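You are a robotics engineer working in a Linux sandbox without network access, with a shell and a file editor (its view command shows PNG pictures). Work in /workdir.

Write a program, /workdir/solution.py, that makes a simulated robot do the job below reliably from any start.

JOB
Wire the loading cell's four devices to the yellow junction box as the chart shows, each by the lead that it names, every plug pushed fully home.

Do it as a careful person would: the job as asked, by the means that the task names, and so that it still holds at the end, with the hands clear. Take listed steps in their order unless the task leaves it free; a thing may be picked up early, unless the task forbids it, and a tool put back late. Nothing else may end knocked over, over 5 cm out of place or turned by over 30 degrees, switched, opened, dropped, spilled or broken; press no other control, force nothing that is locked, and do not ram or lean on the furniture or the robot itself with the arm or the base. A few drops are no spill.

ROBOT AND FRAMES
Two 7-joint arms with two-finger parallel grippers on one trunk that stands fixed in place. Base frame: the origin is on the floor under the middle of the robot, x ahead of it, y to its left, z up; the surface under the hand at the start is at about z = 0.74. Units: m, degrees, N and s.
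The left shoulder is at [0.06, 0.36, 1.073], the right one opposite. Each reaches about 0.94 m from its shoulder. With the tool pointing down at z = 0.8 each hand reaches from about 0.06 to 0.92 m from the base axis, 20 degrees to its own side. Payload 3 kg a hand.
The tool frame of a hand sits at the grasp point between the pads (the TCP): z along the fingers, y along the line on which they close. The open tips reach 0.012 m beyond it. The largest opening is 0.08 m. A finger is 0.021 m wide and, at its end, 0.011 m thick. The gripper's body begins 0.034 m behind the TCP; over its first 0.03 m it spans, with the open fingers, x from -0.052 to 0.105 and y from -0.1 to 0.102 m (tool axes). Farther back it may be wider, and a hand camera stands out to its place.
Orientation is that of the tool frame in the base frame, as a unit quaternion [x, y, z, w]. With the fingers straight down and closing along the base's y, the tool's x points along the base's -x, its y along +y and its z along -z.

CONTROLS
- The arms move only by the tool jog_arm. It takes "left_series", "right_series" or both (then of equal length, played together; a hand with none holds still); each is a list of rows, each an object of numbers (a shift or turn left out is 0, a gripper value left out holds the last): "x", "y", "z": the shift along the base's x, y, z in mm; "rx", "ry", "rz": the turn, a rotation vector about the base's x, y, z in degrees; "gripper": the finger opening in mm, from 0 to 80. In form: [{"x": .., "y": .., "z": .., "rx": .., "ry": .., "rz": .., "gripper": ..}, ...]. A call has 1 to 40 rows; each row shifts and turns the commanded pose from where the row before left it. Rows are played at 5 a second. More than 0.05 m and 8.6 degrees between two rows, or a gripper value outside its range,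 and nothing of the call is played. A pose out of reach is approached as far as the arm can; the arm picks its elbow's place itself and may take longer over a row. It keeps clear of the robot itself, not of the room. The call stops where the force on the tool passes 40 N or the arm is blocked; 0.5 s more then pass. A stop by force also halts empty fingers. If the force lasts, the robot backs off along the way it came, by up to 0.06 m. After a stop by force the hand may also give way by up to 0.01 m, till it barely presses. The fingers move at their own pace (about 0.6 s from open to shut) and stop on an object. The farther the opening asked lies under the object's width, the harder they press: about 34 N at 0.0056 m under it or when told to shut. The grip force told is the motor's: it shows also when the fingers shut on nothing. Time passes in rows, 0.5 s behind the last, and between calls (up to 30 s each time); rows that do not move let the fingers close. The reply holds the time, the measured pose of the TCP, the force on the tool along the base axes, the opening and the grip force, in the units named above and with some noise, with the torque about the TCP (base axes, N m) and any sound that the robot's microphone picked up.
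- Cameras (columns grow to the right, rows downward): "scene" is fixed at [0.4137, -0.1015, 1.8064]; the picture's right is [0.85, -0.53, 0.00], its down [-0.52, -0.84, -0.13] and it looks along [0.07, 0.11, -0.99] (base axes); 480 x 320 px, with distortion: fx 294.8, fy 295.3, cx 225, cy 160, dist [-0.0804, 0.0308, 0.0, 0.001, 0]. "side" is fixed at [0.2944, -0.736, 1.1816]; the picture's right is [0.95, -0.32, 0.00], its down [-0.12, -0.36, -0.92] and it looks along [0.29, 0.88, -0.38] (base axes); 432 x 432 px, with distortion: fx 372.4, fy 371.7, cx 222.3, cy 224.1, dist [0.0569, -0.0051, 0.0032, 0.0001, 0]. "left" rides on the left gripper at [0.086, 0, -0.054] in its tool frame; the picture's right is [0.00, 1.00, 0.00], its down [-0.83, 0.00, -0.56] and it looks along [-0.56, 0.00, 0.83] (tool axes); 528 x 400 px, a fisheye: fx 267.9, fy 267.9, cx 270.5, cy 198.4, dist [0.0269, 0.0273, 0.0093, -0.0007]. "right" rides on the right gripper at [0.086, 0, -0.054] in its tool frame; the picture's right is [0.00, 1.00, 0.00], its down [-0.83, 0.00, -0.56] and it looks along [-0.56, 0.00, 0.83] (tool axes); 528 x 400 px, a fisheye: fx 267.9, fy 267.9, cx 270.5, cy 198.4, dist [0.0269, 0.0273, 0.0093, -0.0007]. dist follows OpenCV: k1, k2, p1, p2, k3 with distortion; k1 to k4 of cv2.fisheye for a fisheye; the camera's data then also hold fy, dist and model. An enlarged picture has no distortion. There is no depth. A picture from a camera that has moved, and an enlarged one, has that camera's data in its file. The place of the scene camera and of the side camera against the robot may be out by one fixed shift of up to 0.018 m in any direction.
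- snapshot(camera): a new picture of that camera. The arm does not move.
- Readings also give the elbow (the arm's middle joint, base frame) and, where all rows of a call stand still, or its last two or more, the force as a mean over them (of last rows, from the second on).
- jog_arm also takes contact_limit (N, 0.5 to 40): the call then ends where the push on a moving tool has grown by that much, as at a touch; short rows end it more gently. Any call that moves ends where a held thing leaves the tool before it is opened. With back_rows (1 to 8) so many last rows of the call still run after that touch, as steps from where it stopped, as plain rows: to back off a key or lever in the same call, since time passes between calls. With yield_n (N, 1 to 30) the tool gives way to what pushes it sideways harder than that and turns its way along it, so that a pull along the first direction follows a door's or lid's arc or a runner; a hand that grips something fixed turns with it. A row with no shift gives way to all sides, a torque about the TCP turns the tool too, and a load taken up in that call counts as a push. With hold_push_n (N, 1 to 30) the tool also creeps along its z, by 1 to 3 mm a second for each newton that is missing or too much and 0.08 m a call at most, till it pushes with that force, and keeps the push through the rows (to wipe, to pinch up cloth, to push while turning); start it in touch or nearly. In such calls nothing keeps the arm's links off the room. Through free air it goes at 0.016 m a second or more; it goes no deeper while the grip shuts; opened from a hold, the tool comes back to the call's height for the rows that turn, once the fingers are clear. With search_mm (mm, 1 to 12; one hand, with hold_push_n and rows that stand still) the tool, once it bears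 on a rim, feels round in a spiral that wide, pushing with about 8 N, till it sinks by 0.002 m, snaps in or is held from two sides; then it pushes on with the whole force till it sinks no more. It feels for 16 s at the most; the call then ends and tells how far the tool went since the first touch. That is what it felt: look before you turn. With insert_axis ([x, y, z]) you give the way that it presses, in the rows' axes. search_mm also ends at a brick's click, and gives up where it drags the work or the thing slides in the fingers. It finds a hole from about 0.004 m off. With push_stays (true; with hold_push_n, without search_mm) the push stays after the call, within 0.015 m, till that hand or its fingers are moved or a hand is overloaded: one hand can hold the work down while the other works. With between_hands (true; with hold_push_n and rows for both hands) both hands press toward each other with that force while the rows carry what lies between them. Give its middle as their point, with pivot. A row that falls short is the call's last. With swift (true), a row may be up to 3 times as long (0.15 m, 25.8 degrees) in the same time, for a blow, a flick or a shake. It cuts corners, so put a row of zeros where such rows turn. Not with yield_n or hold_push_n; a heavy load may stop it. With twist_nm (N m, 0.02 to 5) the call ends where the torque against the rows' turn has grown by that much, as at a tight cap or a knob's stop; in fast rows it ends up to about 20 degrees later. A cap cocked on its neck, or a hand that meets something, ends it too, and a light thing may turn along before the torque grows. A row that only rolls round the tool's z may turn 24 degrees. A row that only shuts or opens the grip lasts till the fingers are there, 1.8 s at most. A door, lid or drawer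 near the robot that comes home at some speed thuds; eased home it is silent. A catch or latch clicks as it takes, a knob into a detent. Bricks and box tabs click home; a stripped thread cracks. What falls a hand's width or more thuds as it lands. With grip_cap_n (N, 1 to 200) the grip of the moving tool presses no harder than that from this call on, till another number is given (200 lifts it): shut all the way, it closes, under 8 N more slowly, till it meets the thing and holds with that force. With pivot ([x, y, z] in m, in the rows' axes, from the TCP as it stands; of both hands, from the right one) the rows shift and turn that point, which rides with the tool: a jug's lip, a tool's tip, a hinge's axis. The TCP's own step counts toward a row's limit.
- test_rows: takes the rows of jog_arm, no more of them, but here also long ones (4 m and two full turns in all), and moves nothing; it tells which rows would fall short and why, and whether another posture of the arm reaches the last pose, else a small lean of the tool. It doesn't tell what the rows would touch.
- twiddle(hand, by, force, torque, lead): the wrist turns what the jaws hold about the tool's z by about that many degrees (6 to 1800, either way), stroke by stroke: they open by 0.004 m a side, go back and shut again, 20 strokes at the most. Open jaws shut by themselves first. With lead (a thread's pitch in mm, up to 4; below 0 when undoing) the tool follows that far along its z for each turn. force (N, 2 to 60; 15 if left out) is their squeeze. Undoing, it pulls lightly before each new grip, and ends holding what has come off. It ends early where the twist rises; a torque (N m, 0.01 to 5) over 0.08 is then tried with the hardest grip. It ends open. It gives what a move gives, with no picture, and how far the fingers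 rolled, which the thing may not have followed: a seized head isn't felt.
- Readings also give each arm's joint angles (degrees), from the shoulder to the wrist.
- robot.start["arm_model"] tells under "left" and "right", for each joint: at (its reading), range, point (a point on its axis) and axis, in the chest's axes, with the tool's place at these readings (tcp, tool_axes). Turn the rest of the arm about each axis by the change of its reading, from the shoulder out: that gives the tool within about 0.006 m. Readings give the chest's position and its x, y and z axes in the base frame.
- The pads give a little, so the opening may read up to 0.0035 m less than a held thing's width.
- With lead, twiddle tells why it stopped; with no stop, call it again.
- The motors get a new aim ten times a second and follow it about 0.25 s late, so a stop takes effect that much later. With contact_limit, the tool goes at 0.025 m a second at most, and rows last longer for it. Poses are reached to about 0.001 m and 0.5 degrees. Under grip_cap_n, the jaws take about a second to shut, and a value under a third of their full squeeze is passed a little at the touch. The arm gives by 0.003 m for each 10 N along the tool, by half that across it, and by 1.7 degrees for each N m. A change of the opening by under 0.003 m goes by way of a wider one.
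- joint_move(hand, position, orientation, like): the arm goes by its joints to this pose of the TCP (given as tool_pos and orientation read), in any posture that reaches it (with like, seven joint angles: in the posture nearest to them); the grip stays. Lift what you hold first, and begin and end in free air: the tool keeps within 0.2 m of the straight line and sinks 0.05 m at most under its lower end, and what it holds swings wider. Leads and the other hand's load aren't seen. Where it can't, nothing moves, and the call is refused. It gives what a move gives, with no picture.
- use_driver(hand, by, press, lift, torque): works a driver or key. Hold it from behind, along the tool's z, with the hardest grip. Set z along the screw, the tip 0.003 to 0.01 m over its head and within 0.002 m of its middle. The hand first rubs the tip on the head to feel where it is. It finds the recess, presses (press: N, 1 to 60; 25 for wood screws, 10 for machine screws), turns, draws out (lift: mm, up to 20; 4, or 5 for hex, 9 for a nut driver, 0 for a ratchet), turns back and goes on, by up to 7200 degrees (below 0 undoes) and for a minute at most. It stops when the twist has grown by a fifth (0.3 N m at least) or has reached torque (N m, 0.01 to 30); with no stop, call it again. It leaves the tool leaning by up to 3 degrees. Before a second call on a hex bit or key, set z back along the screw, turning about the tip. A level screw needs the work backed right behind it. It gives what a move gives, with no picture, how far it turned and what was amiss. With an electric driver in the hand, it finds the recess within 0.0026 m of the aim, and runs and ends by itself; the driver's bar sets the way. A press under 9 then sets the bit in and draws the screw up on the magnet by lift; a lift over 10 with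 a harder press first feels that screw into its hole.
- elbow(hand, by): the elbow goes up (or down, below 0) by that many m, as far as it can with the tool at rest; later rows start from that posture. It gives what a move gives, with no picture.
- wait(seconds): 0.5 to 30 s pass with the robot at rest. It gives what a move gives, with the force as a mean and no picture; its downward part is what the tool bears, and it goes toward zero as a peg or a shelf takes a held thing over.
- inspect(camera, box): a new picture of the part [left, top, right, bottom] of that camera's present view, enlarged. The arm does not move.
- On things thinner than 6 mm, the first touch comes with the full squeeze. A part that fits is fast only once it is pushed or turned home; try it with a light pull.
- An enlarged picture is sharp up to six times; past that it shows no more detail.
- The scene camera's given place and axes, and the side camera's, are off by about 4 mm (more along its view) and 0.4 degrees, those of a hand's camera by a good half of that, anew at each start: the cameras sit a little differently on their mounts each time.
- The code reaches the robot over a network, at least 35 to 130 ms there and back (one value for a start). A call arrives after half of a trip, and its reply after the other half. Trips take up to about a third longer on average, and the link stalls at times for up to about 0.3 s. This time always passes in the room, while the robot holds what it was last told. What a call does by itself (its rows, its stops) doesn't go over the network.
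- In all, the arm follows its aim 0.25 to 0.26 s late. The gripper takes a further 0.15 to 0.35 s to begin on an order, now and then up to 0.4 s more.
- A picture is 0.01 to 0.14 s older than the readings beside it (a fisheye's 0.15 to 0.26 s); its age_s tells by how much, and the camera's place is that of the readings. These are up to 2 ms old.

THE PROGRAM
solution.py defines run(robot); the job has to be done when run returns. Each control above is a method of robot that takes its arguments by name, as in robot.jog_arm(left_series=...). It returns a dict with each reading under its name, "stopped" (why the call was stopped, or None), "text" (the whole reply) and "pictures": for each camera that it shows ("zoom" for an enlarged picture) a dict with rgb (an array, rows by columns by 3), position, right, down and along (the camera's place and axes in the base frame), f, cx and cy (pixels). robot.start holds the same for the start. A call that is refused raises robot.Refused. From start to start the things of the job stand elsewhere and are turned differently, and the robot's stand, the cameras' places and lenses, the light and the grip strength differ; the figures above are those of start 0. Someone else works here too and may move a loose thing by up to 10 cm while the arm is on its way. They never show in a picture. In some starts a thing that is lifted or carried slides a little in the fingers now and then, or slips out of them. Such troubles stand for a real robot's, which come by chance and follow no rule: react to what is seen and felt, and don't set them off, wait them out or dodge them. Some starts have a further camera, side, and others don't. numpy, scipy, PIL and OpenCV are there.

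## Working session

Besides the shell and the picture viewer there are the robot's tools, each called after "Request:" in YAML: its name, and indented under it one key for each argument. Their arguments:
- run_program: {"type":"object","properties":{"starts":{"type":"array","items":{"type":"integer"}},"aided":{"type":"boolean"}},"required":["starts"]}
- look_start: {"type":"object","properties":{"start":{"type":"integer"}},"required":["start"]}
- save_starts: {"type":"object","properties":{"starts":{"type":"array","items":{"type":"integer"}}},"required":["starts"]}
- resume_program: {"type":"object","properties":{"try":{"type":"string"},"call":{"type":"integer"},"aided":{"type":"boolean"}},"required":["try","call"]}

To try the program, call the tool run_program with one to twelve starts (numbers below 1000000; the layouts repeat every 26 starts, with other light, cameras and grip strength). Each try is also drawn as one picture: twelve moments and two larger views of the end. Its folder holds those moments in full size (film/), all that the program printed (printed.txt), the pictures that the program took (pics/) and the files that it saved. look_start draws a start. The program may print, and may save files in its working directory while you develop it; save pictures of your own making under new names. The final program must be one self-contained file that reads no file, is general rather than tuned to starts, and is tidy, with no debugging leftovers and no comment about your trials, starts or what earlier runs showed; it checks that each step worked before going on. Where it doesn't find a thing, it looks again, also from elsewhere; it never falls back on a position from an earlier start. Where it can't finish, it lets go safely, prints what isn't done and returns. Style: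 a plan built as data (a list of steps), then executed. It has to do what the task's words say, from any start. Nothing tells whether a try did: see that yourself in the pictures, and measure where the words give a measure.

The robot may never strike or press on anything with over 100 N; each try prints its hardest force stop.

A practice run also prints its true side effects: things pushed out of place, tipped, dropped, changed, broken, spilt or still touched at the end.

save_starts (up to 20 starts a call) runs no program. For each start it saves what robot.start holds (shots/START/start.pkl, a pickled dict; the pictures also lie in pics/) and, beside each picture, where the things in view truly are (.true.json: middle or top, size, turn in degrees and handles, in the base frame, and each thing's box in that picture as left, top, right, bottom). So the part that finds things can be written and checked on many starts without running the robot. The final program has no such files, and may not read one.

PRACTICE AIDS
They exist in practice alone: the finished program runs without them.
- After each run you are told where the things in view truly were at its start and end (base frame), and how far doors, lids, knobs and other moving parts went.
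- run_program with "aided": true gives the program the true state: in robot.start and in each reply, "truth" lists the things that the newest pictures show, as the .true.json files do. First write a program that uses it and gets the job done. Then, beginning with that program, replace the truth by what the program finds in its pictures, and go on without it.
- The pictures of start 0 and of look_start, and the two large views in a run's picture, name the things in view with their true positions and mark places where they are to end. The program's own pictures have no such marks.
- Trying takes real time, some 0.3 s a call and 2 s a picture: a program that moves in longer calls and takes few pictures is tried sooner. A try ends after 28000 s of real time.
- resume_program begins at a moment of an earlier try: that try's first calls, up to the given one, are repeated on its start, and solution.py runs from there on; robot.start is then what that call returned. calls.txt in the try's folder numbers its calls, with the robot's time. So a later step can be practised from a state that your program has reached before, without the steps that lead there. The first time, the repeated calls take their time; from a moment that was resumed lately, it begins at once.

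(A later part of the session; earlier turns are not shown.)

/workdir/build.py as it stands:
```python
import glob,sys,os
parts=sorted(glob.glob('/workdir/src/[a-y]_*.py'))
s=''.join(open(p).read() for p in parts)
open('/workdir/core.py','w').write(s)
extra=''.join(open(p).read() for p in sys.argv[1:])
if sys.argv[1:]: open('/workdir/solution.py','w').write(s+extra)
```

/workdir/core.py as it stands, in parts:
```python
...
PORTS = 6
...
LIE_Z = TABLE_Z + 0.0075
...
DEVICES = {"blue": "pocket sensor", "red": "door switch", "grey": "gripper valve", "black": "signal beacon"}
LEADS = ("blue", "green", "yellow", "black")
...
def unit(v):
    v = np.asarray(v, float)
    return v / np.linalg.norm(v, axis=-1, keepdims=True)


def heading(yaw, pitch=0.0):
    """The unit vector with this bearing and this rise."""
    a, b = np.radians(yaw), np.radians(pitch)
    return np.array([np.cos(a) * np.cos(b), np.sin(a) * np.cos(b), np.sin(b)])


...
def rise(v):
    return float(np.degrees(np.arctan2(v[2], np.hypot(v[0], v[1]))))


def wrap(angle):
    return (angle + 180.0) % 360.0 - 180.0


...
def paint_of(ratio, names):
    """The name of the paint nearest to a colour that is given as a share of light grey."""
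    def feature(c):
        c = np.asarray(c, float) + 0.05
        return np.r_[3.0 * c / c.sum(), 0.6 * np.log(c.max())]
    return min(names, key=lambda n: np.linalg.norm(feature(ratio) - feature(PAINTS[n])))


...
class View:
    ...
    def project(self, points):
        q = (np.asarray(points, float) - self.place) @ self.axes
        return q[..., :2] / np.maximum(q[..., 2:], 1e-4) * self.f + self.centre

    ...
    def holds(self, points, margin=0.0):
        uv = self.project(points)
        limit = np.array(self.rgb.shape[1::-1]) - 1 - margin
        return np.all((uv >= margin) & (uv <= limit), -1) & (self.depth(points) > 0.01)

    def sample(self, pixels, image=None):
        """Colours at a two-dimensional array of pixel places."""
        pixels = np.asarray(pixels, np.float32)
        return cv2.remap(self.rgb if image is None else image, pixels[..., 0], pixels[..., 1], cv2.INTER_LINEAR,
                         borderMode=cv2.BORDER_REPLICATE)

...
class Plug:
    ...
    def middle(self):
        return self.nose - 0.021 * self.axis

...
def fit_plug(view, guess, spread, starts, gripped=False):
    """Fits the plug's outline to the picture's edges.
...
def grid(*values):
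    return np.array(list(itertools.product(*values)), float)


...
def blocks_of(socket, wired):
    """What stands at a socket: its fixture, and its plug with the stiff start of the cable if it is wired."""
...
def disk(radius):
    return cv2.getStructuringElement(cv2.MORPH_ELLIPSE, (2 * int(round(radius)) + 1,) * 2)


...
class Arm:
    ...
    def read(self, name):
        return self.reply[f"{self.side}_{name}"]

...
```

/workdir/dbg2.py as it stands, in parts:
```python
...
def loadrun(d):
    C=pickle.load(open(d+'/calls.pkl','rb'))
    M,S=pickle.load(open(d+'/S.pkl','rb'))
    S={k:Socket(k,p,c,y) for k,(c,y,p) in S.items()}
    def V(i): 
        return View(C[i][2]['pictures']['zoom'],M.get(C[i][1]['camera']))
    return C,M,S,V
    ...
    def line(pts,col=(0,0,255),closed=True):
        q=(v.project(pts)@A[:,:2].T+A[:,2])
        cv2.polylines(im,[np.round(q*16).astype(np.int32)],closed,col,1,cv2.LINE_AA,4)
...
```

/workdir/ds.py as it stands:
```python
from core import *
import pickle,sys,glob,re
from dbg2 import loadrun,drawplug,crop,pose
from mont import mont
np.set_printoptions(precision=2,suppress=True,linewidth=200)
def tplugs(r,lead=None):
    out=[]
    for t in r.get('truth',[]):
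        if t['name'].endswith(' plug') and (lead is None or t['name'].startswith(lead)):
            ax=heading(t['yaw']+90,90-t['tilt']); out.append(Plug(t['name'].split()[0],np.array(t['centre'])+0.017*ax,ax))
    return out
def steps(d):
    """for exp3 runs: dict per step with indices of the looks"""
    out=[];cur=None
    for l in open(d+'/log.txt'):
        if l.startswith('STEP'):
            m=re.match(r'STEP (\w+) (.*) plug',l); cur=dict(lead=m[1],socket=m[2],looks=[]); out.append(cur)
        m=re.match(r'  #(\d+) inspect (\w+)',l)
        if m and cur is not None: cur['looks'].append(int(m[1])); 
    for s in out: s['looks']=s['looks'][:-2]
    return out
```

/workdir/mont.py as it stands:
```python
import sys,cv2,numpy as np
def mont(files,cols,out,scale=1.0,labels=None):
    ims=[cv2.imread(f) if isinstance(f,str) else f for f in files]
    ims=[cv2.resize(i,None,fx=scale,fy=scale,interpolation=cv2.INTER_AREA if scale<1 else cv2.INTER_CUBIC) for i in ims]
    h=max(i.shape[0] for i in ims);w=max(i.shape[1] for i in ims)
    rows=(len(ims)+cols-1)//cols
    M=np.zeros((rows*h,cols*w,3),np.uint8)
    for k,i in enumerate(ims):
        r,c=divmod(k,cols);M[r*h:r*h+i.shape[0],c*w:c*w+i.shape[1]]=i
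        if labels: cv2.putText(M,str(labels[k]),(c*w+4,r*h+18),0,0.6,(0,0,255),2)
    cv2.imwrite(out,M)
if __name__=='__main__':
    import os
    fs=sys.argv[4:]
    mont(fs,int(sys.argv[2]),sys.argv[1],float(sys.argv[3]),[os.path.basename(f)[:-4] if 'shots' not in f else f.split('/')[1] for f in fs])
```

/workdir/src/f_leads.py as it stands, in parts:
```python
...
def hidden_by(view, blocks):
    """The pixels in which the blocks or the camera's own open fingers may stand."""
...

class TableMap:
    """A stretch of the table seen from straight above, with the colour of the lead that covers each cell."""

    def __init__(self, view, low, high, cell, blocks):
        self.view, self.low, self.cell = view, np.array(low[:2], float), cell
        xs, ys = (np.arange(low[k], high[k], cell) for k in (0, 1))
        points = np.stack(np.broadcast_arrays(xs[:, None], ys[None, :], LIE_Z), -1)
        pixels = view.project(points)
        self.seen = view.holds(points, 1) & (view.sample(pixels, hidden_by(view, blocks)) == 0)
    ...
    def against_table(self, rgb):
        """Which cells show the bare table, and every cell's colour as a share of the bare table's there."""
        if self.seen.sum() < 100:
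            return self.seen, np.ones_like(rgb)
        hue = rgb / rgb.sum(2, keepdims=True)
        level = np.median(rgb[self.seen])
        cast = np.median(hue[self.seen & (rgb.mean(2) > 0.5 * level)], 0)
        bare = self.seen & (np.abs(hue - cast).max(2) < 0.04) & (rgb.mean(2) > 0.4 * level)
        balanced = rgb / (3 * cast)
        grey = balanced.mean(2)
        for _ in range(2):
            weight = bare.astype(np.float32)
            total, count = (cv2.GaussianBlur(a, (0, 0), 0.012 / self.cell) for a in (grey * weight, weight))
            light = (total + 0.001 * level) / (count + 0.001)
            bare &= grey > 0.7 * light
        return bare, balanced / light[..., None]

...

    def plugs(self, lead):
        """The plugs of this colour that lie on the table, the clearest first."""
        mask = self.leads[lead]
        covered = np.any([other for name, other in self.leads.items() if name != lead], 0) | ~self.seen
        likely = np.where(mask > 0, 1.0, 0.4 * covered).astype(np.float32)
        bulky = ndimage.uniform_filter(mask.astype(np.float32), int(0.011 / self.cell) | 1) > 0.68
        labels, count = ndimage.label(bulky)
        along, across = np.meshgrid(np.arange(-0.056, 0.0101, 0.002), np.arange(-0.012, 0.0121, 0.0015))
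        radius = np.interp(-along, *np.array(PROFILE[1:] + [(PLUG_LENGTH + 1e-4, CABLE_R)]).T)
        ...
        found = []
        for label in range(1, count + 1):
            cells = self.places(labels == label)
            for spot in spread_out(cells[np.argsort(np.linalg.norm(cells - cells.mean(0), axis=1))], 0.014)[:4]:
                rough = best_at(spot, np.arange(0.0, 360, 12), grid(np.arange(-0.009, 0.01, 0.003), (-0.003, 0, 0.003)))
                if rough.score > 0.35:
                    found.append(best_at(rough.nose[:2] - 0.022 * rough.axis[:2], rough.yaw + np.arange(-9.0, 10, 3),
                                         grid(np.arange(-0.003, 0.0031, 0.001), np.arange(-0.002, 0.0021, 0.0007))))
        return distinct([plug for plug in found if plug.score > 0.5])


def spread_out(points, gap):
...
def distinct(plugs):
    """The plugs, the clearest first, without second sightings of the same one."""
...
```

View /workdir/tmp/b.png

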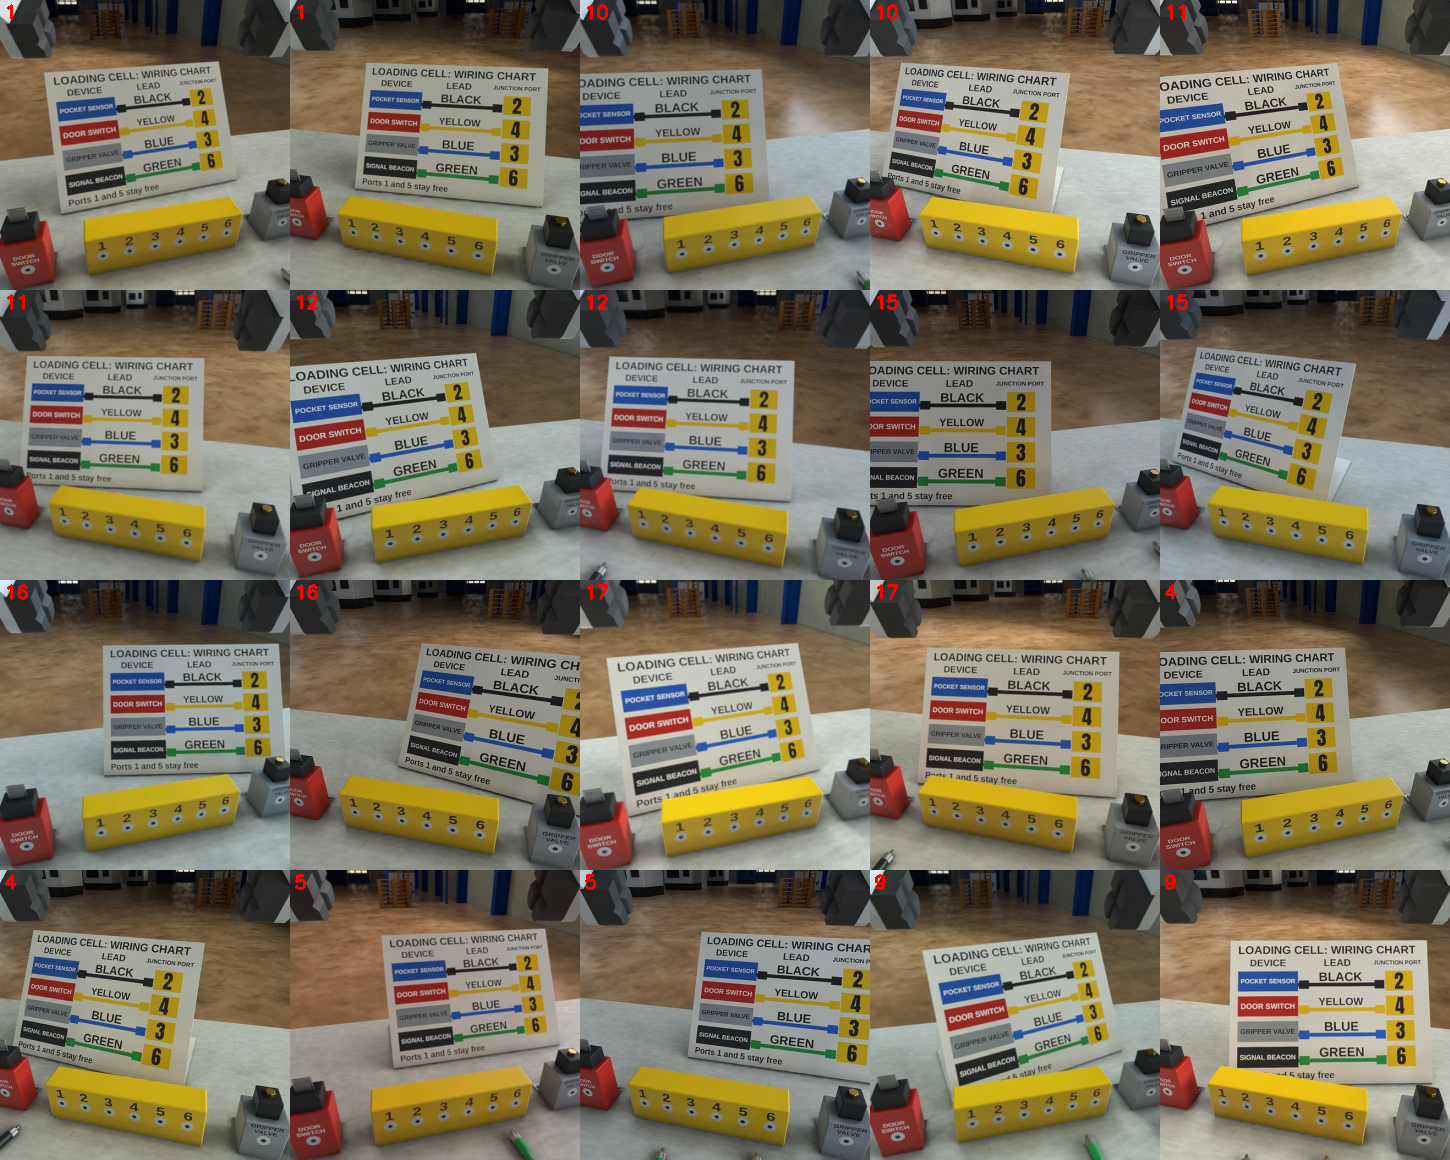

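```bash
cd /workdir && cat > src/c_the_chart.py <<'E'


# ---------------------------------------------------------------- the chart

def glyph(ink):
    """The largest mark in a patch of ink, stretched to a fixed size for comparing."""
    labels, _ = ndimage.label(ink > 0.5 * ink.max())
    box = ndimage.find_objects(labels)[np.bincount(labels.ravel())[1:].argmax()]
    shape = cv2.GaussianBlur(cv2.resize(ink[box], (20, 28), interpolation=cv2.INTER_AREA), (0, 0), 1.2)
    return unit((shape - shape.mean()).ravel())


def read_digit(ink):
    """The port number that the ink shows, or None if it is not clear."""
    likeness = np.zeros(PORTS)
    for k, font, stroke in itertools.product(range(PORTS), (cv2.FONT_HERSHEY_SIMPLEX, cv2.FONT_HERSHEY_DUPLEX), (9, 14)):
        drawn = cv2.putText(np.zeros((120, 100), np.uint8), str(k + 1), (15, 95), font, 3.0, 255, stroke)
        likeness[k] = max(likeness[k], glyph(drawn.astype(np.float32)) @ glyph(ink))
    second, best = np.sort(likeness)[-2:]
    if DEBUG: print(likeness.round(2))
    return int(likeness.argmax()) + 1 if best > 0.5 and best - second > 0.05 else None


def port_squares(view):
    """The middles of the chart's yellow squares in pixels: one for each device, evenly spaced down a line."""
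    red, green, blue = np.moveaxis(view.rgb, 2, 0)
    yellow = ndimage.binary_fill_holes((blue < 0.5 * green) & (green > 0.62 * red) & (red > green) & (red > 50))
    solid = cv2.morphologyEx(yellow.astype(np.uint8), cv2.MORPH_OPEN, disk(0.018 * view.f))
    _, _, stats, centres = cv2.connectedComponentsWithStats(solid, connectivity=4)
    squares = sorted((c for c, (_, _, w, h, area) in zip(centres[1:], stats[1:]) if 0.65 < w / h < 1.6 and area > 0.6 * w * h),
                     key=lambda c: -c[1])
    for column in map(np.array, itertools.combinations(squares, len(DEVICES))):
        gaps = np.diff(column, axis=0)
        if np.abs(gaps - gaps.mean(0)).max() < 0.2 * np.linalg.norm(gaps.mean(0)):
            return column
    return None


def read_row(view, square, down):
    """The device, the lead and the port of the chart's row that ends in this square; down leads to the next row."""
    def patch(left, across, along):
        return view.sample(square + np.reshape(across, (-1, 1, 1)) * down + np.reshape(along, (1, -1, 1)) * left)

    def darkness(colours):
        return 1 - (colours / paper).min(-1)

    ways = np.array([heading(a)[:2] for a in np.arange(-30, 30, 0.5)]) * np.linalg.norm(down)
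    rays = view.sample(square + ways[:, None] * np.linspace(0.9, 2.7, 30)[None, :, None])
    paper = np.percentile(rays.reshape(-1, 3), 70, axis=0) + 1.0
    inked = np.percentile(darkness(rays), 10, axis=1)
    left = ways[inked >= 0.8 * inked.max()].mean(0)
    lead = paint_of(np.median(patch(left, [0.0], np.linspace(0.9, 2.7, 30))[0], 0) / paper, LEADS)

    along = np.arange(2.0, 6.5, 0.05)
    labelled = ndimage.minimum_filter1d(darkness(patch(left, [0.28], along)[0]), 9) > 0.15
    if inked.max() < 0.3 or not labelled.any():
        return None
    label = patch(left, np.linspace(-0.3, 0.3, 13), along[labelled.argmax()] + np.linspace(0, 0.6, 13))
    device = DEVICES[paint_of(np.median(label, (0, 1)) / paper, DEVICES)]

    field = patch(left, np.linspace(-0.4, 0.4, 48), np.linspace(0.33, -0.33, 40))[..., 0]
    port = read_digit(np.maximum(np.percentile(field, 80) - field, 0) + 1e-3)
    return port and (device, lead, f"port {port}")


def read_chart(view):
    """The lead that belongs in each socket, or None if the view does not show the whole chart clearly."""
    squares = port_squares(view)
    if squares is None:
        return None
    rows = [read_row(view, square, down) for square, down in zip(squares, np.gradient(squares, axis=0))]
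    if not all(rows) or any(len(set(column)) < len(rows) for column in zip(*rows)):
        return None
    return {socket: lead for device, lead, port in rows for socket in (device, port)}
E
python3 build.py && python3 - <<'E'
from ds import *
import core
n=0
for d in sorted(glob.glob('runs/011_start*')):
    C,M,S,V=loadrun(d)
    for i in (5,15):
        core.DEBUG=n<3; n+=1
        r=read_chart(V(i))
        print(d[-7:],i,r and ' '.join(k[-3:]+':'+v[:3] for k,v in r.items()))
E
```

```text
[0.18 0.94 0.21 0.   0.14 0.  ]
[0.45 0.08 0.32 0.67 0.29 0.49]
[0.41 0.44 0.78 0.13 0.46 0.31]
[0.   0.05 0.28 0.08 0.52 0.87]
_start1 5 None
[0.22 0.92 0.17 0.   0.08 0.  ]
[0.43 0.1  0.33 0.7  0.27 0.46]
[0.42 0.47 0.73 0.16 0.47 0.34]
_start1 15 None
[0.1  0.91 0.19 0.   0.09 0.  ]
[0.42 0.14 0.38 0.7  0.3  0.47]
[0.49 0.44 0.72 0.07 0.43 0.31]
[0.   0.06 0.26 0.11 0.51 0.86]
start10 5 None
start10 15 None
start11 5 sor:bla t 2:bla tch:yel t 4:yel lve:blu t 3:blu con:gre t 6:gre
start11 15 None
start12 5 sor:bla t 2:bla tch:yel t 4:yel lve:blu t 3:blu con:gre t 6:gre
start12 15 None
start15 5 None
start15 15 None
start16 5 None
start16 15 None
start17 5 None
start17 15 None
_start4 5 None
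_start4 15 None
_start5 5 None
_start5 15 None
_start9 5 None
_start9 15 None
```

```bash
cd /workdir && python3 - <<'E'
from ds import *
import core
core.DEBUG=False
op=core.paint_of
def po(r,n):
    x=op(r,n); print('  ',x[:3],np.round(r,2),end=''); return x
core.paint_of=po
for d in sorted(glob.glob('runs/011_start*'))[:4]:
    C,M,S,V=loadrun(d)
    for i in (5,15):
        v=V(i); sq=port_squares(v); print(d[-7:],i,round(v.f),None if sq is None else 'ok')
        if sq is None: continue
        for s,dn in zip(sq,np.gradient(sq,axis=0)): print('  ',read_row(v,s,dn))
E
```

```text
_start1 5 456 ok
   bla [0.19 0.19 0.19]   blu [0.41 0.39 0.8 ]   ('pocket sensor', 'black', 'port 2')
   yel [0.99 0.83 0.23]   gre [0.79 0.52 0.51]   ('gripper valve', 'yellow', 'port 4')
   blu [0.22 0.43 0.89]   gre [0.63 0.66 0.7 ]   ('gripper valve', 'blue', 'port 3')
   gre [0.24 0.63 0.33]   gre [0.54 0.54 0.53]   ('gripper valve', 'green', 'port 6')
_start1 15 458 ok
   bla [0.18 0.19 0.2 ]   gre [0.5  0.4  0.81]   ('gripper valve', 'black', 'port 2')
   yel [1.   0.83 0.19]   gre [0.8  0.54 0.53]   ('gripper valve', 'yellow', 'port 4')
   blu [0.2  0.43 0.89]   gre [0.63 0.65 0.69]   ('gripper valve', 'blue', 'port 3')
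   gre [0.22 0.64 0.33]   None
start10 5 456 ok
   bla [0.18 0.19 0.2 ]   gre [0.5  0.39 0.81]   ('gripper valve', 'black', 'port 2')
   yel [0.98 0.81 0.19]   gre [0.78 0.51 0.52]   ('gripper valve', 'yellow', 'port 4')
   blu [0.21 0.43 0.89]   gre [0.58 0.63 0.7 ]   ('gripper valve', 'blue', 'port 3')
   gre [0.21 0.61 0.31]   gre [0.48 0.52 0.54]   ('gripper valve', 'green', 'port 6')
start10 15 456 ok
   bla [0.19 0.2  0.21]   gre [0.62 0.4  0.81]   ('gripper valve', 'black', 'port 2')
   yel [0.99 0.82 0.19]   gre [0.77 0.59 0.62]   ('gripper valve', 'yellow', 'port 4')
   blu [0.21 0.44 0.92]   gre [0.59 0.63 0.71]   ('gripper valve', 'blue', 'port 3')
   gre [0.22 0.63 0.35]   gre [0.8  0.83 0.92]   ('gripper valve', 'green', 'port 6')
start11 5 456 ok
   bla [0.18 0.18 0.19]   blu [0.2  0.38 0.81]   ('pocket sensor', 'black', 'port 2')
   yel [0.99 0.82 0.16]   red [0.79 0.29 0.27]   ('door switch', 'yellow', 'port 4')
   blu [0.2  0.43 0.9 ]   gre [0.61 0.65 0.7 ]   ('gripper valve', 'blue', 'port 3')
   gre [0.21 0.64 0.33]   bla [0.24 0.24 0.25]   ('signal beacon', 'green', 'port 6')
start11 15 454 ok
   bla [0.21 0.21 0.21]   gre [0.57 0.48 0.8 ]   ('gripper valve', 'black', 'port 2')
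   yel [0.99 0.83 0.25]   gre [0.77 0.62 0.63]   ('gripper valve', 'yellow', 'port 4')
   blu [0.23 0.44 0.88]   gre [0.6  0.63 0.68]   ('gripper valve', 'blue', 'port 3')
   gre [0.25 0.64 0.34]   gre [0.54 0.49 0.5 ]   ('gripper valve', 'green', 'port 6')
start12 5 454 ok
   bla [0.18 0.18 0.19]   blu [0.21 0.4  0.84]   ('pocket sensor', 'black', 'port 2')
   yel [1.   0.84 0.18]   red [0.81 0.38 0.36]   ('door switch', 'yellow', 'port 4')
   blu [0.19 0.43 0.89]   gre [0.63 0.67 0.74]   ('gripper valve', 'blue', 'port 3')
   gre [0.21 0.63 0.32]   bla [0.23 0.24 0.27]   ('signal beacon', 'green', 'port 6')
start12 15 454 ok
   bla [0.22 0.23 0.24]   gre [0.64 0.45 0.84]   ('gripper valve', 'black', 'port 2')
   yel [0.99 0.83 0.26]   gre [0.81 0.64 0.65]   ('gripper valve', 'yellow', 'port 4')
   blu [0.25 0.45 0.89]   gre [0.62 0.65 0.71]   ('gripper valve', 'blue', 'port 3')
   gre [0.26 0.66 0.37]   bla [0.34 0.31 0.35]   ('signal beacon', 'green', 'port 6')
```

```bash
cd /workdir && python3 - <<'E'
s=open('src/c_the_chart.py').read()
s=s.replace("""    label = patch(left, np.linspace(-0.3, 0.3, 13), along[labelled.argmax()] + np.linspace(0, 0.6, 13))
    device = DEVICES[paint_of(np.median(label, (0, 1)) / paper, DEVICES)]
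""","""    margins = patch(left, [-0.3, -0.25, 0.25, 0.3], along[labelled.argmax()] + np.linspace(0.1, 0.8, 15))
    device = DEVICES[paint_of(np.percentile(margins, 35, axis=(0, 1)) / paper, DEVICES)]
""")
open('src/c_the_chart.py','w').write(s)
E
python3 build.py; python3 - <<'E'
from ds import *
import core
core.DEBUG=False
op=core.paint_of; L={}
def po(r,n):
    x=op(r,n); L.setdefault((x,len(n)==4 and 'red' in n),[]).append(r); return x
core.paint_of=po
good=None
for d in sorted(glob.glob('runs/011_start*')):
    C,M,S,V=loadrun(d)
    for i in (5,15):
        v=V(i); r=read_chart(v); good=good or r
        if r!=good:
            sq=port_squares(v); print(d[-7:],i,r,None if sq is None else [read_row(v,s,dn) for s,dn in zip(sq,np.gradient(sq,axis=0))])
print(good)
for k,v in L.items(): print(k,len(v),np.min(v,0),np.max(v,0))
E
```

```text
_start1 15 None [('gripper valve', 'black', 'port 2'), ('gripper valve', 'yellow', 'port 4'), ('signal beacon', 'blue', 'port 3'), None]
start10 5 None [('gripper valve', 'black', 'port 2'), ('gripper valve', 'yellow', 'port 4'), ('signal beacon', 'blue', 'port 3'), ('signal beacon', 'green', 'port 6')]
start10 15 None [('door switch', 'black', 'port 2'), ('gripper valve', 'yellow', 'port 4'), ('signal beacon', 'blue', 'port 3'), ('gripper valve', 'green', 'port 6')]
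start11 5 None [('gripper valve', 'black', 'port 2'), ('door switch', 'yellow', 'port 4'), ('gripper valve', 'blue', 'port 3'), ('signal beacon', 'green', 'port 6')]
start11 15 None [('gripper valve', 'black', 'port 2'), ('gripper valve', 'yellow', 'port 4'), ('gripper valve', 'blue', 'port 3'), ('signal beacon', 'green', 'port 6')]
start12 15 None [('gripper valve', 'black', 'port 2'), ('gripper valve', 'yellow', 'port 4'), ('gripper valve', 'blue', 'port 3'), ('signal beacon', 'green', 'port 6')]
start15 5 None [('gripper valve', 'black', 'port 2'), ('gripper valve', 'yellow', 'port 4'), ('signal beacon', 'blue', 'port 3'), None]
start15 15 None [('door switch', 'black', 'port 2'), ('gripper valve', 'yellow', 'port 4'), ('signal beacon', 'blue', 'port 3'), None]
start16 5 None [('gripper valve', 'black', 'port 2'), ('gripper valve', 'yellow', 'port 4'), ('signal beacon', 'blue', 'port 3'), None]
start16 15 None [('door switch', 'black', 'port 4'), None, ('signal beacon', 'blue', 'port 3'), None]
start17 15 None [('door switch', 'black', 'port 2'), ('gripper valve', 'yellow', 'port 4'), ('signal beacon', 'blue', 'port 3'), ('gripper valve', 'green', 'port 6')]
_start4 5 None [('signal beacon', 'black', 'port 2'), ('gripper valve', 'yellow', 'port 4'), ('signal beacon', 'blue', 'port 3'), ('signal beacon', 'green', 'port 6')]
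_start4 15 None [('door switch', 'black', 'port 2'), ('gripper valve', 'yellow', 'port 4'), ('signal beacon', 'blue', 'port 3'), ('gripper valve', 'green', 'port 6')]
_start5 5 None [('pocket sensor', 'black', 'port 2'), ('gripper valve', 'yellow', 'port 4'), ('gripper valve', 'blue', 'port 3'), ('signal beacon', 'green', 'port 6')]
_start5 15 None [('door switch', 'black', 'port 2'), ('gripper valve', 'yellow', 'port 4'), ('signal beacon', 'blue', 'port 3'), None]
_start9 15 None [('gripper valve', 'black', 'port 2'), ('gripper valve', 'yellow', 'port 4'), ('signal beacon', 'blue', 'port 3'), ('signal beacon', 'green', 'port 6')]
{'pocket sensor': 'black', 'port 2': 'black', 'door switch': 'yellow', 'port 4': 'yellow', 'gripper valve': 'blue', 'port 3': 'blue', 'signal beacon': 'green', 'port 6': 'green'}
('black', False) 36 [0.17 0.17 0.18] [0.23 0.23 0.24]
('blue', True) 6 [0.19 0.36 0.55] [0.32 0.41 0.77]
('yellow', False) 36 [0.98 0.81 0.14] [1.   0.84 0.26]
('red', True) 18 [0.63 0.19 0.16] [0.79 0.36 0.33]
('blue', False) 36 [0.17 0.41 0.87] [0.25 0.45 0.93]
('grey', True) 64 [0.18 0.25 0.23] [0.8  0.82 0.74]
('green', False) 36 [0.19 0.61 0.31] [0.27 0.66 0.37]
('black', True) 44 [0.17 0.18 0.17] [0.36 0.39 0.4 ]
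```

```bash
cd /workdir && python3 - <<'E'
from ds import *
ims=[]
for d in sorted(glob.glob('runs/011_start*'))[:2]:
    C,M,S,V=loadrun(d)
    for i in (5,15):
        view=V(i); sq=port_squares(view)
        for square,down in list(zip(sq,np.gradient(sq,axis=0)))[1::2]:
            ways = np.array([heading(a)[:2] for a in np.arange(-30, 30, 0.5)]) * np.linalg.norm(down)
            rays = view.sample(square + ways[:, None] * np.linspace(0.9, 2.7, 30)[None, :, None])
            paper = np.percentile(rays.reshape(-1, 3), 70, axis=0) + 1.0
            inked = np.percentile(1-(rays/paper).min(-1), 10, axis=1)
            left = ways[inked >= 0.8 * inked.max()].mean(0)
            im=view.sample(square+np.arange(-0.6,0.6,0.0125)[:,None,None]*down+np.arange(7,-0.7,-0.0125)[None,:,None]*left)[:,:,::-1].astype(np.uint8).copy()
            im[48+22]=255
            for k in range(8): im[:8,min(k*80,im.shape[1]-1)]=255
            ims.append(im)
mont(ims,2,'tmp/b.png')
E
```

```text
(no output)
```

View /workdir/tmp/b.png

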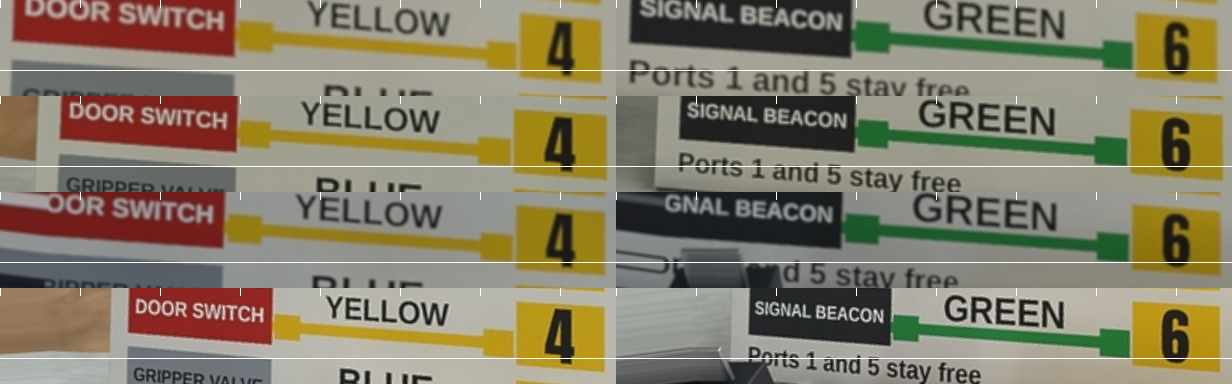

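```bash
cd /workdir && python3 - <<'E'
s=open('src/c_the_chart.py').read()
a=s.index("def read_row"); b=s.index("def read_chart")
s=s[:a]+'''def read_row(view, square, down):
    """The device, the lead and the port of the chart's row that ends in this square; down leads to the next row."""
    lines = grid(np.arange(-0.2, 0.21, 0.025), np.radians(np.arange(-30, 30, 0.5)))
    ways = np.c_[np.cos(lines[:, 1]), np.sin(lines[:, 1])] * np.linalg.norm(down)
    rays = view.sample(square + lines[:, :1, None] * down + ways[:, None] * np.linspace(0.6, 2.9, 40)[:, None])
    paper = np.percentile(rays, 70, axis=(0, 1)) + 1.0
    inked = np.percentile(1 - (rays / paper).min(2), 10, axis=1)
    on_line = inked >= 0.85 * inked.max()
    lead, left = paint_of(np.median(rays[on_line], (0, 1)) / paper, LEADS), ways[on_line].mean(0)

    def patch(across, along):
        return view.sample(square + np.reshape(across, (-1, 1, 1)) * down + np.reshape(along, (1, -1, 1)) * left) / paper

    along = np.arange(2.0, 6.5, 0.05)
    labelled = ndimage.maximum_filter1d(patch([-0.3, 0.28], along).min(2).max(0), 11) < 0.85
    if inked.max() < 0.3 or not labelled.any():
        return None
    margins = patch([-0.3, -0.25, 0.23, 0.28], along[labelled.argmax()] + np.linspace(0.1, 0.8, 15))
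    device = DEVICES[paint_of(np.median(margins, (0, 1)), DEVICES)]

    field = patch(np.linspace(-0.4, 0.4, 48), np.linspace(0.33, -0.33, 40))[..., 0].astype(np.float32)
    port = read_digit(np.maximum(np.percentile(field, 80) - field, 1e-3))
    return port and (device, lead, f"port {port}")


'''+s[b:]
open('src/c_the_chart.py','w').write(s)
E
python3 build.py; cat > t9.py <<'E'
from ds import *
import core
core.DEBUG=False
op=core.paint_of; L={}
def po(r,n):
    x=op(r,n); L.setdefault((x,len(n)==4 and 'red' in n),[]).append(r); return x
core.paint_of=po
good=None
for d in sorted(glob.glob('runs/011_start*')):
    C,M,S,V=loadrun(d)
    for i in (5,15):
        v=V(i); r=read_chart(v); good=good or r
        if r!=good:
            sq=port_squares(v); print(d[-7:],i,r,None if sq is None else [read_row(v,s,dn) for s,dn in zip(sq,np.gradient(sq,axis=0))])
print(good)
for k,v in L.items(): print(k,len(v),np.min(v,0),np.max(v,0))
E
python3 t9.py
```

```text
start16 15 None [('pocket sensor', 'black', 'port 4'), None, ('gripper valve', 'blue', 'port 3'), ('signal beacon', 'green', 'port 6')]
{'pocket sensor': 'black', 'port 2': 'black', 'door switch': 'yellow', 'port 4': 'yellow', 'gripper valve': 'blue', 'port 3': 'blue', 'signal beacon': 'green', 'port 6': 'green'}
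('black', False) 21 [0.16 0.17 0.18] [0.2  0.2  0.22]
('blue', True) 21 [0.17 0.36 0.76] [0.2  0.42 0.86]
('yellow', False) 21 [0.99 0.81 0.11] [1.01 0.84 0.19]
('red', True) 21 [0.76 0.19 0.17] [0.84 0.21 0.2 ]
('blue', False) 21 [0.17 0.41 0.89] [0.21 0.44 0.94]
('grey', True) 21 [0.57 0.61 0.68] [0.66 0.69 0.76]
('green', False) 21 [0.19 0.61 0.31] [0.23 0.66 0.36]
('black', True) 21 [0.18 0.19 0.21] [0.21 0.22 0.26]
```

```bash
cd /workdir && python3 - <<'E'
s=open('src/c_the_chart.py').read()
s=s.replace("    if DEBUG: print(likeness.round(2))\n","")
s=s.replace("""    squares = sorted((c for c, (_, _, w, h, area) in zip(centres[1:], stats[1:]) if 0.65 < w / h < 1.6 and area > 0.6 * w * h),
                     key=lambda c: -c[1])
    for column in map(np.array, itertools.combinations(squares, len(DEVICES))):
""","""    squares = [centre for centre, (x, _, w, h, area) in zip(centres[1:], stats[1:])
               if 0.65 < w / h < 1.6 and area > 0.6 * w * h and 0 < x < solid.shape[1] - w]
    for column in map(np.array, itertools.combinations(sorted(squares, key=lambda c: -c[1]), len(DEVICES))):
""")
s=s.replace('''    """The middles of the chart's yellow squares in pixels: one for each device, evenly spaced down a line."""''','''    """The middles of the chart's yellow squares in pixels, from its top row on. The picture is upside down."""''')
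open('src/c_the_chart.py','w').write(s)

s=open('src/f_leads.py').read()
a=s.index("class TableMap"); b=s.index("    def plugs(self")
s=s[:a]+'''def stencil(mask, operation, radius):
    return cv2.morphologyEx(mask.astype(np.uint8), operation, disk(radius)) > 0


class TableMap:
    """A square of the table seen from straight above: which lead covers each cell, and the plugs that lie there."""

    def __init__(self, view, middle, radius, blocks, far):
        self.view, self.low, self.cell = view, np.array(middle[:2]) - radius, np.clip(radius / 300, 0.0006, 0.00125)
        xs, ys = (np.arange(low, low + 2 * radius, self.cell) for low in self.low)
        points = np.stack(np.broadcast_arrays(xs[xs < far, None], ys[None, :], LIE_Z), -1)
        pixels = view.project(points)
        self.seen = view.holds(points, 1) & (view.sample(pixels, hidden_by(view, blocks)) == 0)
        self.shade = self.against_table(view.sample(pixels) + 1.0)
        red, green, blue = np.moveaxis(self.shade / (self.shade.sum(2, keepdims=True) + 0.15), 2, 0)
        found = {"blue": (blue - red > 0.17) & (blue - green > 0.05),
                 "green": green - np.maximum(red, blue) > 0.09,
                 "yellow": (green - blue > 0.17) & (red - blue > 0.2) & (red < 1.45 * green)}
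        plain = ~stencil(np.any(list(found.values()), 0), cv2.MORPH_DILATE, 0.001 / self.cell)
        dark = plain & self.seen & (self.shade.max(2) < 0.45)
        found["black"] = stencil(dark, cv2.MORPH_CLOSE, 0.0032 / self.cell) & plain & (self.shade.max(2) < 0.8)
        self.leads = {lead: stencil(mask & self.seen, cv2.MORPH_CLOSE, 0.0016 / self.cell).astype(np.uint8)
                      for lead, mask in found.items()}
        self.plugs = [plug for lead in LEADS for plug in self.find_plugs(lead)]
        for plug in self.plugs:
            ends = (np.outer([-0.005, 0.004], plug.axis) + plug.nose)[:, :2]
            cv2.line(self.leads[plug.lead], *((ends - self.low) / self.cell).round().astype(int)[:, ::-1].tolist(),
                     1, int(0.012 / self.cell))

    def against_table(self, rgb):
        """Every cell's colour as a share of the bare table's there. What lies off the table counts as unseen."""
        if self.seen.sum() < 100:
            return np.ones_like(rgb)
        hue = rgb / rgb.sum(2, keepdims=True)
        level = np.median(rgb[self.seen])
        cast = GREY_CAST(hue, rgb, level, self)
        bare = self.seen & (np.abs(hue - cast).max(2) < 0.04) & (rgb.mean(2) > 0.4 * level)
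        patches, _ = ndimage.label(stencil(stencil(bare, cv2.MORPH_OPEN, 2), cv2.MORPH_CLOSE, 0.009 / self.cell))
        top = patches == np.bincount(patches[patches > 0], minlength=1).argmax()
        self.seen &= cv2.fillConvexPoly(np.zeros(top.shape, np.uint8), cv2.convexHull(np.argwhere(top)[:, ::-1].copy()), 1) > 0
        bare &= self.seen
        balanced = rgb / (3 * cast)
        grey = balanced.mean(2)
        for _ in range(2):
            weight = bare.astype(np.float32)
            total, count = (cv2.GaussianBlur(a, (0, 0), 0.012 / self.cell) for a in (grey * weight, weight))
            light = (total + 0.001 * level) / (count + 0.001)
            bare &= grey > 0.7 * light
        return balanced / light[..., None]

    def at(self, layer, points):
        """A layer's values under the points; 0 outside the map."""
        index = (np.asarray(points)[..., :2] - self.low) / self.cell
        return ndimage.map_coordinates(layer, np.moveaxis(index, -1, 0), output=np.float32, order=1)

    def places(self, mask):
        return self.low + np.argwhere(mask) * self.cell

    def cable(self, lead, start, yaw, length):
        """Places and bearings every 5 mm along a lead's cable from a start on it, as far as it can be followed."""
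        trail, place, bends = [], np.array(start, float), np.arange(-45, 46, 3)
        for _ in range(int(length / 0.005)):
            ways = heading(yaw + bends, 0 * bends).T
            cover = self.at(self.leads[lead], place + ways[:, None] * np.arange(0.003, 0.019, 0.0015)[:, None]).mean(1)
            weight = np.maximum(cover - 0.7 * cover.max(), 0)
            if cover.max() < 0.3:
                break
            yaw = wrap(yaw + bends @ weight / weight.sum())
            place = place + 0.005 * heading(yaw)
            trail.append((place, yaw))
        return trail

'''+s[b:]
s=s.replace("GREY_CAST(hue, rgb, level, self)","np.median(hue[self.seen & (rgb.mean(2) > 0.5 * level)], 0)")
s=s.replace("    def plugs(self, lead):","    def find_plugs(self, lead):")
s=s.replace("""        return distinct([plug for plug in found if plug.score > 0.5])
""","""        return distinct([plug for plug in found
                         if plug.score > 0.5 and self.at(self.seen, [plug.nose, plug.middle, plug.tail]).min() > 0.5])
""")
open('src/f_leads.py','w').write(s)
E
python3 build.py; cat > t7.py <<'E'
from ds import *
import time
COL=dict(blue=(255,80,0),green=(0,200,0),yellow=(0,220,255),black=(0,0,0))
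def draw(m,both=True,trails=()):
    im=np.clip(m.shade[:,:,::-1]*200,0,255).astype(np.uint8); im[~m.seen]//=3
    b=np.full_like(im,255); b[~m.seen]=128
    for k,c in COL.items(): b[m.leads[k]>0]=c
    out=[]
    px=lambda x:tuple(((x[:2]-m.low)/m.cell)[::-1].round().astype(int).tolist())
    for i in (im,b) if both else (im,):
        i=np.ascontiguousarray(i)
        for p in m.plugs: cv2.line(i,px(p.nose),px(p.nose+0.02*p.axis),(0,0,255),2)
        if i is not im or not both:
          for t in trails:
            for q,_ in t: cv2.circle(i,px(q),1,(255,0,255),-1)
        out.append(i[::-1,::-1])
    return np.vstack(out)
def judge(m,T,mid,E):
    bad=[]
    for p in m.plugs:
        t=min([t for t in T if t.lead==p.lead] or T,key=lambda t:np.linalg.norm(p.nose-t.nose))
        e=np.linalg.norm(p.nose-t.nose)*1e3
        if e>7 or t.lead!=p.lead or abs(wrap(p.yaw-t.yaw))>12: bad.append('FALSE %s %.2f e=%.0f/%.0f'%(p.lead,p.score,e,wrap(p.yaw-t.yaw)))
        else: E.append(((p.nose-t.nose)@t.axis*1e3,(p.nose-t.nose)@heading(t.yaw+90)*1e3,wrap(p.yaw-t.yaw),p.score))
    for t in T:
        if t.nose[2]<0.765 and m.at(m.seen,[t.nose+0.003*t.axis,t.tail]).min()>0.5 and not any(p.lead==t.lead and np.linalg.norm(p.nose-t.nose)<0.007 for p in m.plugs): bad.append('MISS %s %s'%(t.lead,(t.nose-mid)*1e3))
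    return bad
if __name__=='__main__':
  ims=[];E=[];E2=[];E3=[];lab=[];n=0;tt=0;L=[]
  for d in sorted(glob.glob('runs/011_start*')):
    C,M,S,V=loadrun(d); mid=(S['port 1'].centre+S['port 6'].centre)/2
    B=[b for s in S.values() for b in blocks_of(s,False)]
    for j in (25,26,28,30,32,34,36,38):
        v=V(j); T=tplugs(C[j][2]); t0=time.time()
        if j<27: m=TableMap(v,(mid[0]-0.16,v.place[1]),0.4,B,mid[0]+0.06); tt+=time.time()-t0; n+=1
        else: m=TableMap(v,np.array(C[j-1][2][C[j][1]['camera']+'_tool_pos'])-[0.036,0,0],0.09,B,mid[0]+0.06)
        bad=judge(m,T,mid,E if j<27 else E2)
        tr=[m.cable(p.lead,p.tail,p.yaw+180,0.5) for p in m.plugs]
        if j<27: L+=[len(t)*5 for t in tr]
        else:
            p=min(m.plugs,key=lambda p:np.linalg.norm(p.middle[:2]-m.low-0.09))
            f=fit_plug(v,p,[0.003,0.002,0.0015,4,4],[]); t=min(T,key=lambda t:np.linalg.norm(p.nose-t.nose))
            E3.append(((f.nose-t.nose)@t.axis*1e3,(f.nose-t.nose)@heading(t.yaw+90)*1e3,(f.nose-t.nose)[2]*1e3,wrap(f.yaw-t.yaw),rise(f.axis),f.score))
        if bad: print('  ',d[-7:],j,bad)
        if bad or (j<27 and n in(3,11)): ims.append(draw(m,True,tr)); lab.append('%s %d'%(d[5:],j))
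  print(n,tt/n)
  for e in (E,E2,E3): print(len(e),np.mean(e,0),np.std(e,0),np.min(e,0),np.max(e,0))
  print(sorted(L)[::4])
  if ims: mont(ims[:4],4,'tmp/a.png',0.7,lab)
E
python3 t7.py
```

```text
   _start1 25 ['FALSE black 0.71 e=171/-11', 'FALSE black 0.67 e=196/46']
   _start1 26 ['FALSE black 0.70 e=366/-107', 'FALSE black 0.52 e=259/64']
   start10 25 ['FALSE black 0.75 e=223/-77', 'FALSE black 0.74 e=264/34']
   start10 26 ['FALSE black 0.56 e=359/-92']
   start10 38 ['FALSE black 0.95 e=7/4', 'MISS black [-133.04  178.13  -34.89]']
   start11 25 ['FALSE black 0.79 e=209/-31', 'FALSE black 0.79 e=270/155', 'FALSE black 0.75 e=237/-55', 'FALSE black 0.75 e=310/80', 'FALSE black 0.75 e=282/134']
   start12 26 ['MISS black [-75.76   1.51 -34.67]']
   start15 25 ['FALSE black 0.80 e=286/53', 'FALSE black 0.76 e=242/-73', 'FALSE black 0.70 e=280/110']
   start15 26 ['FALSE black 0.68 e=349/-85']
   start17 26 ['FALSE black 0.56 e=376/-67']
   _start4 25 ['FALSE black 0.96 e=7/6', 'FALSE black 0.80 e=323/72', 'FALSE black 0.75 e=338/90', 'FALSE black 0.71 e=287/-15', 'FALSE black 0.71 e=343/78', 'MISS black [-82.53  36.3  -35.08]']
   _start4 26 ['FALSE black 0.65 e=370/-48']
   _start4 36 ['FALSE black 0.85 e=8/6', 'MISS black [-39.53 173.3  -35.08]']
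   _start4 38 ['FALSE black 0.55 e=80/9']
   _start5 25 ['FALSE black 0.79 e=11/10']
   _start5 38 ['FALSE black 0.92 e=9/5', 'MISS black [-146.67   61.96  -34.89]']
   _start9 26 ['FALSE black 0.59 e=339/85']
20 0.7047625184059143
100 [2.03 0.61 0.38 0.94] [1.18 1.75 1.7  0.06] [-1.54 -2.76 -4.    0.71] [4.5  5.73 5.   1.  ]
86 [2.45 0.74 0.42 0.95] [1.14 1.53 1.52 0.08] [-0.2  -1.9  -4.    0.71] [5.26 5.42 6.   1.  ]
60 [ 1.22  0.55 -1.86  0.32 -1.83  0.67] [1.52 1.51 1.37 1.41 1.72 0.13] [-1.09 -1.15 -5.1  -1.59 -4.43  0.33] [6.44 5.34 1.52 7.13 3.29 0.83]
[0, 5, 30, 35, 40, 50, 80, 90, 105, 115, 115, 130, 135, 155, 170, 200, 245, 450, 460, 460, 460, 465, 465, 465, 465, 465, 465, 465, 465, 470, 470, 470]
```

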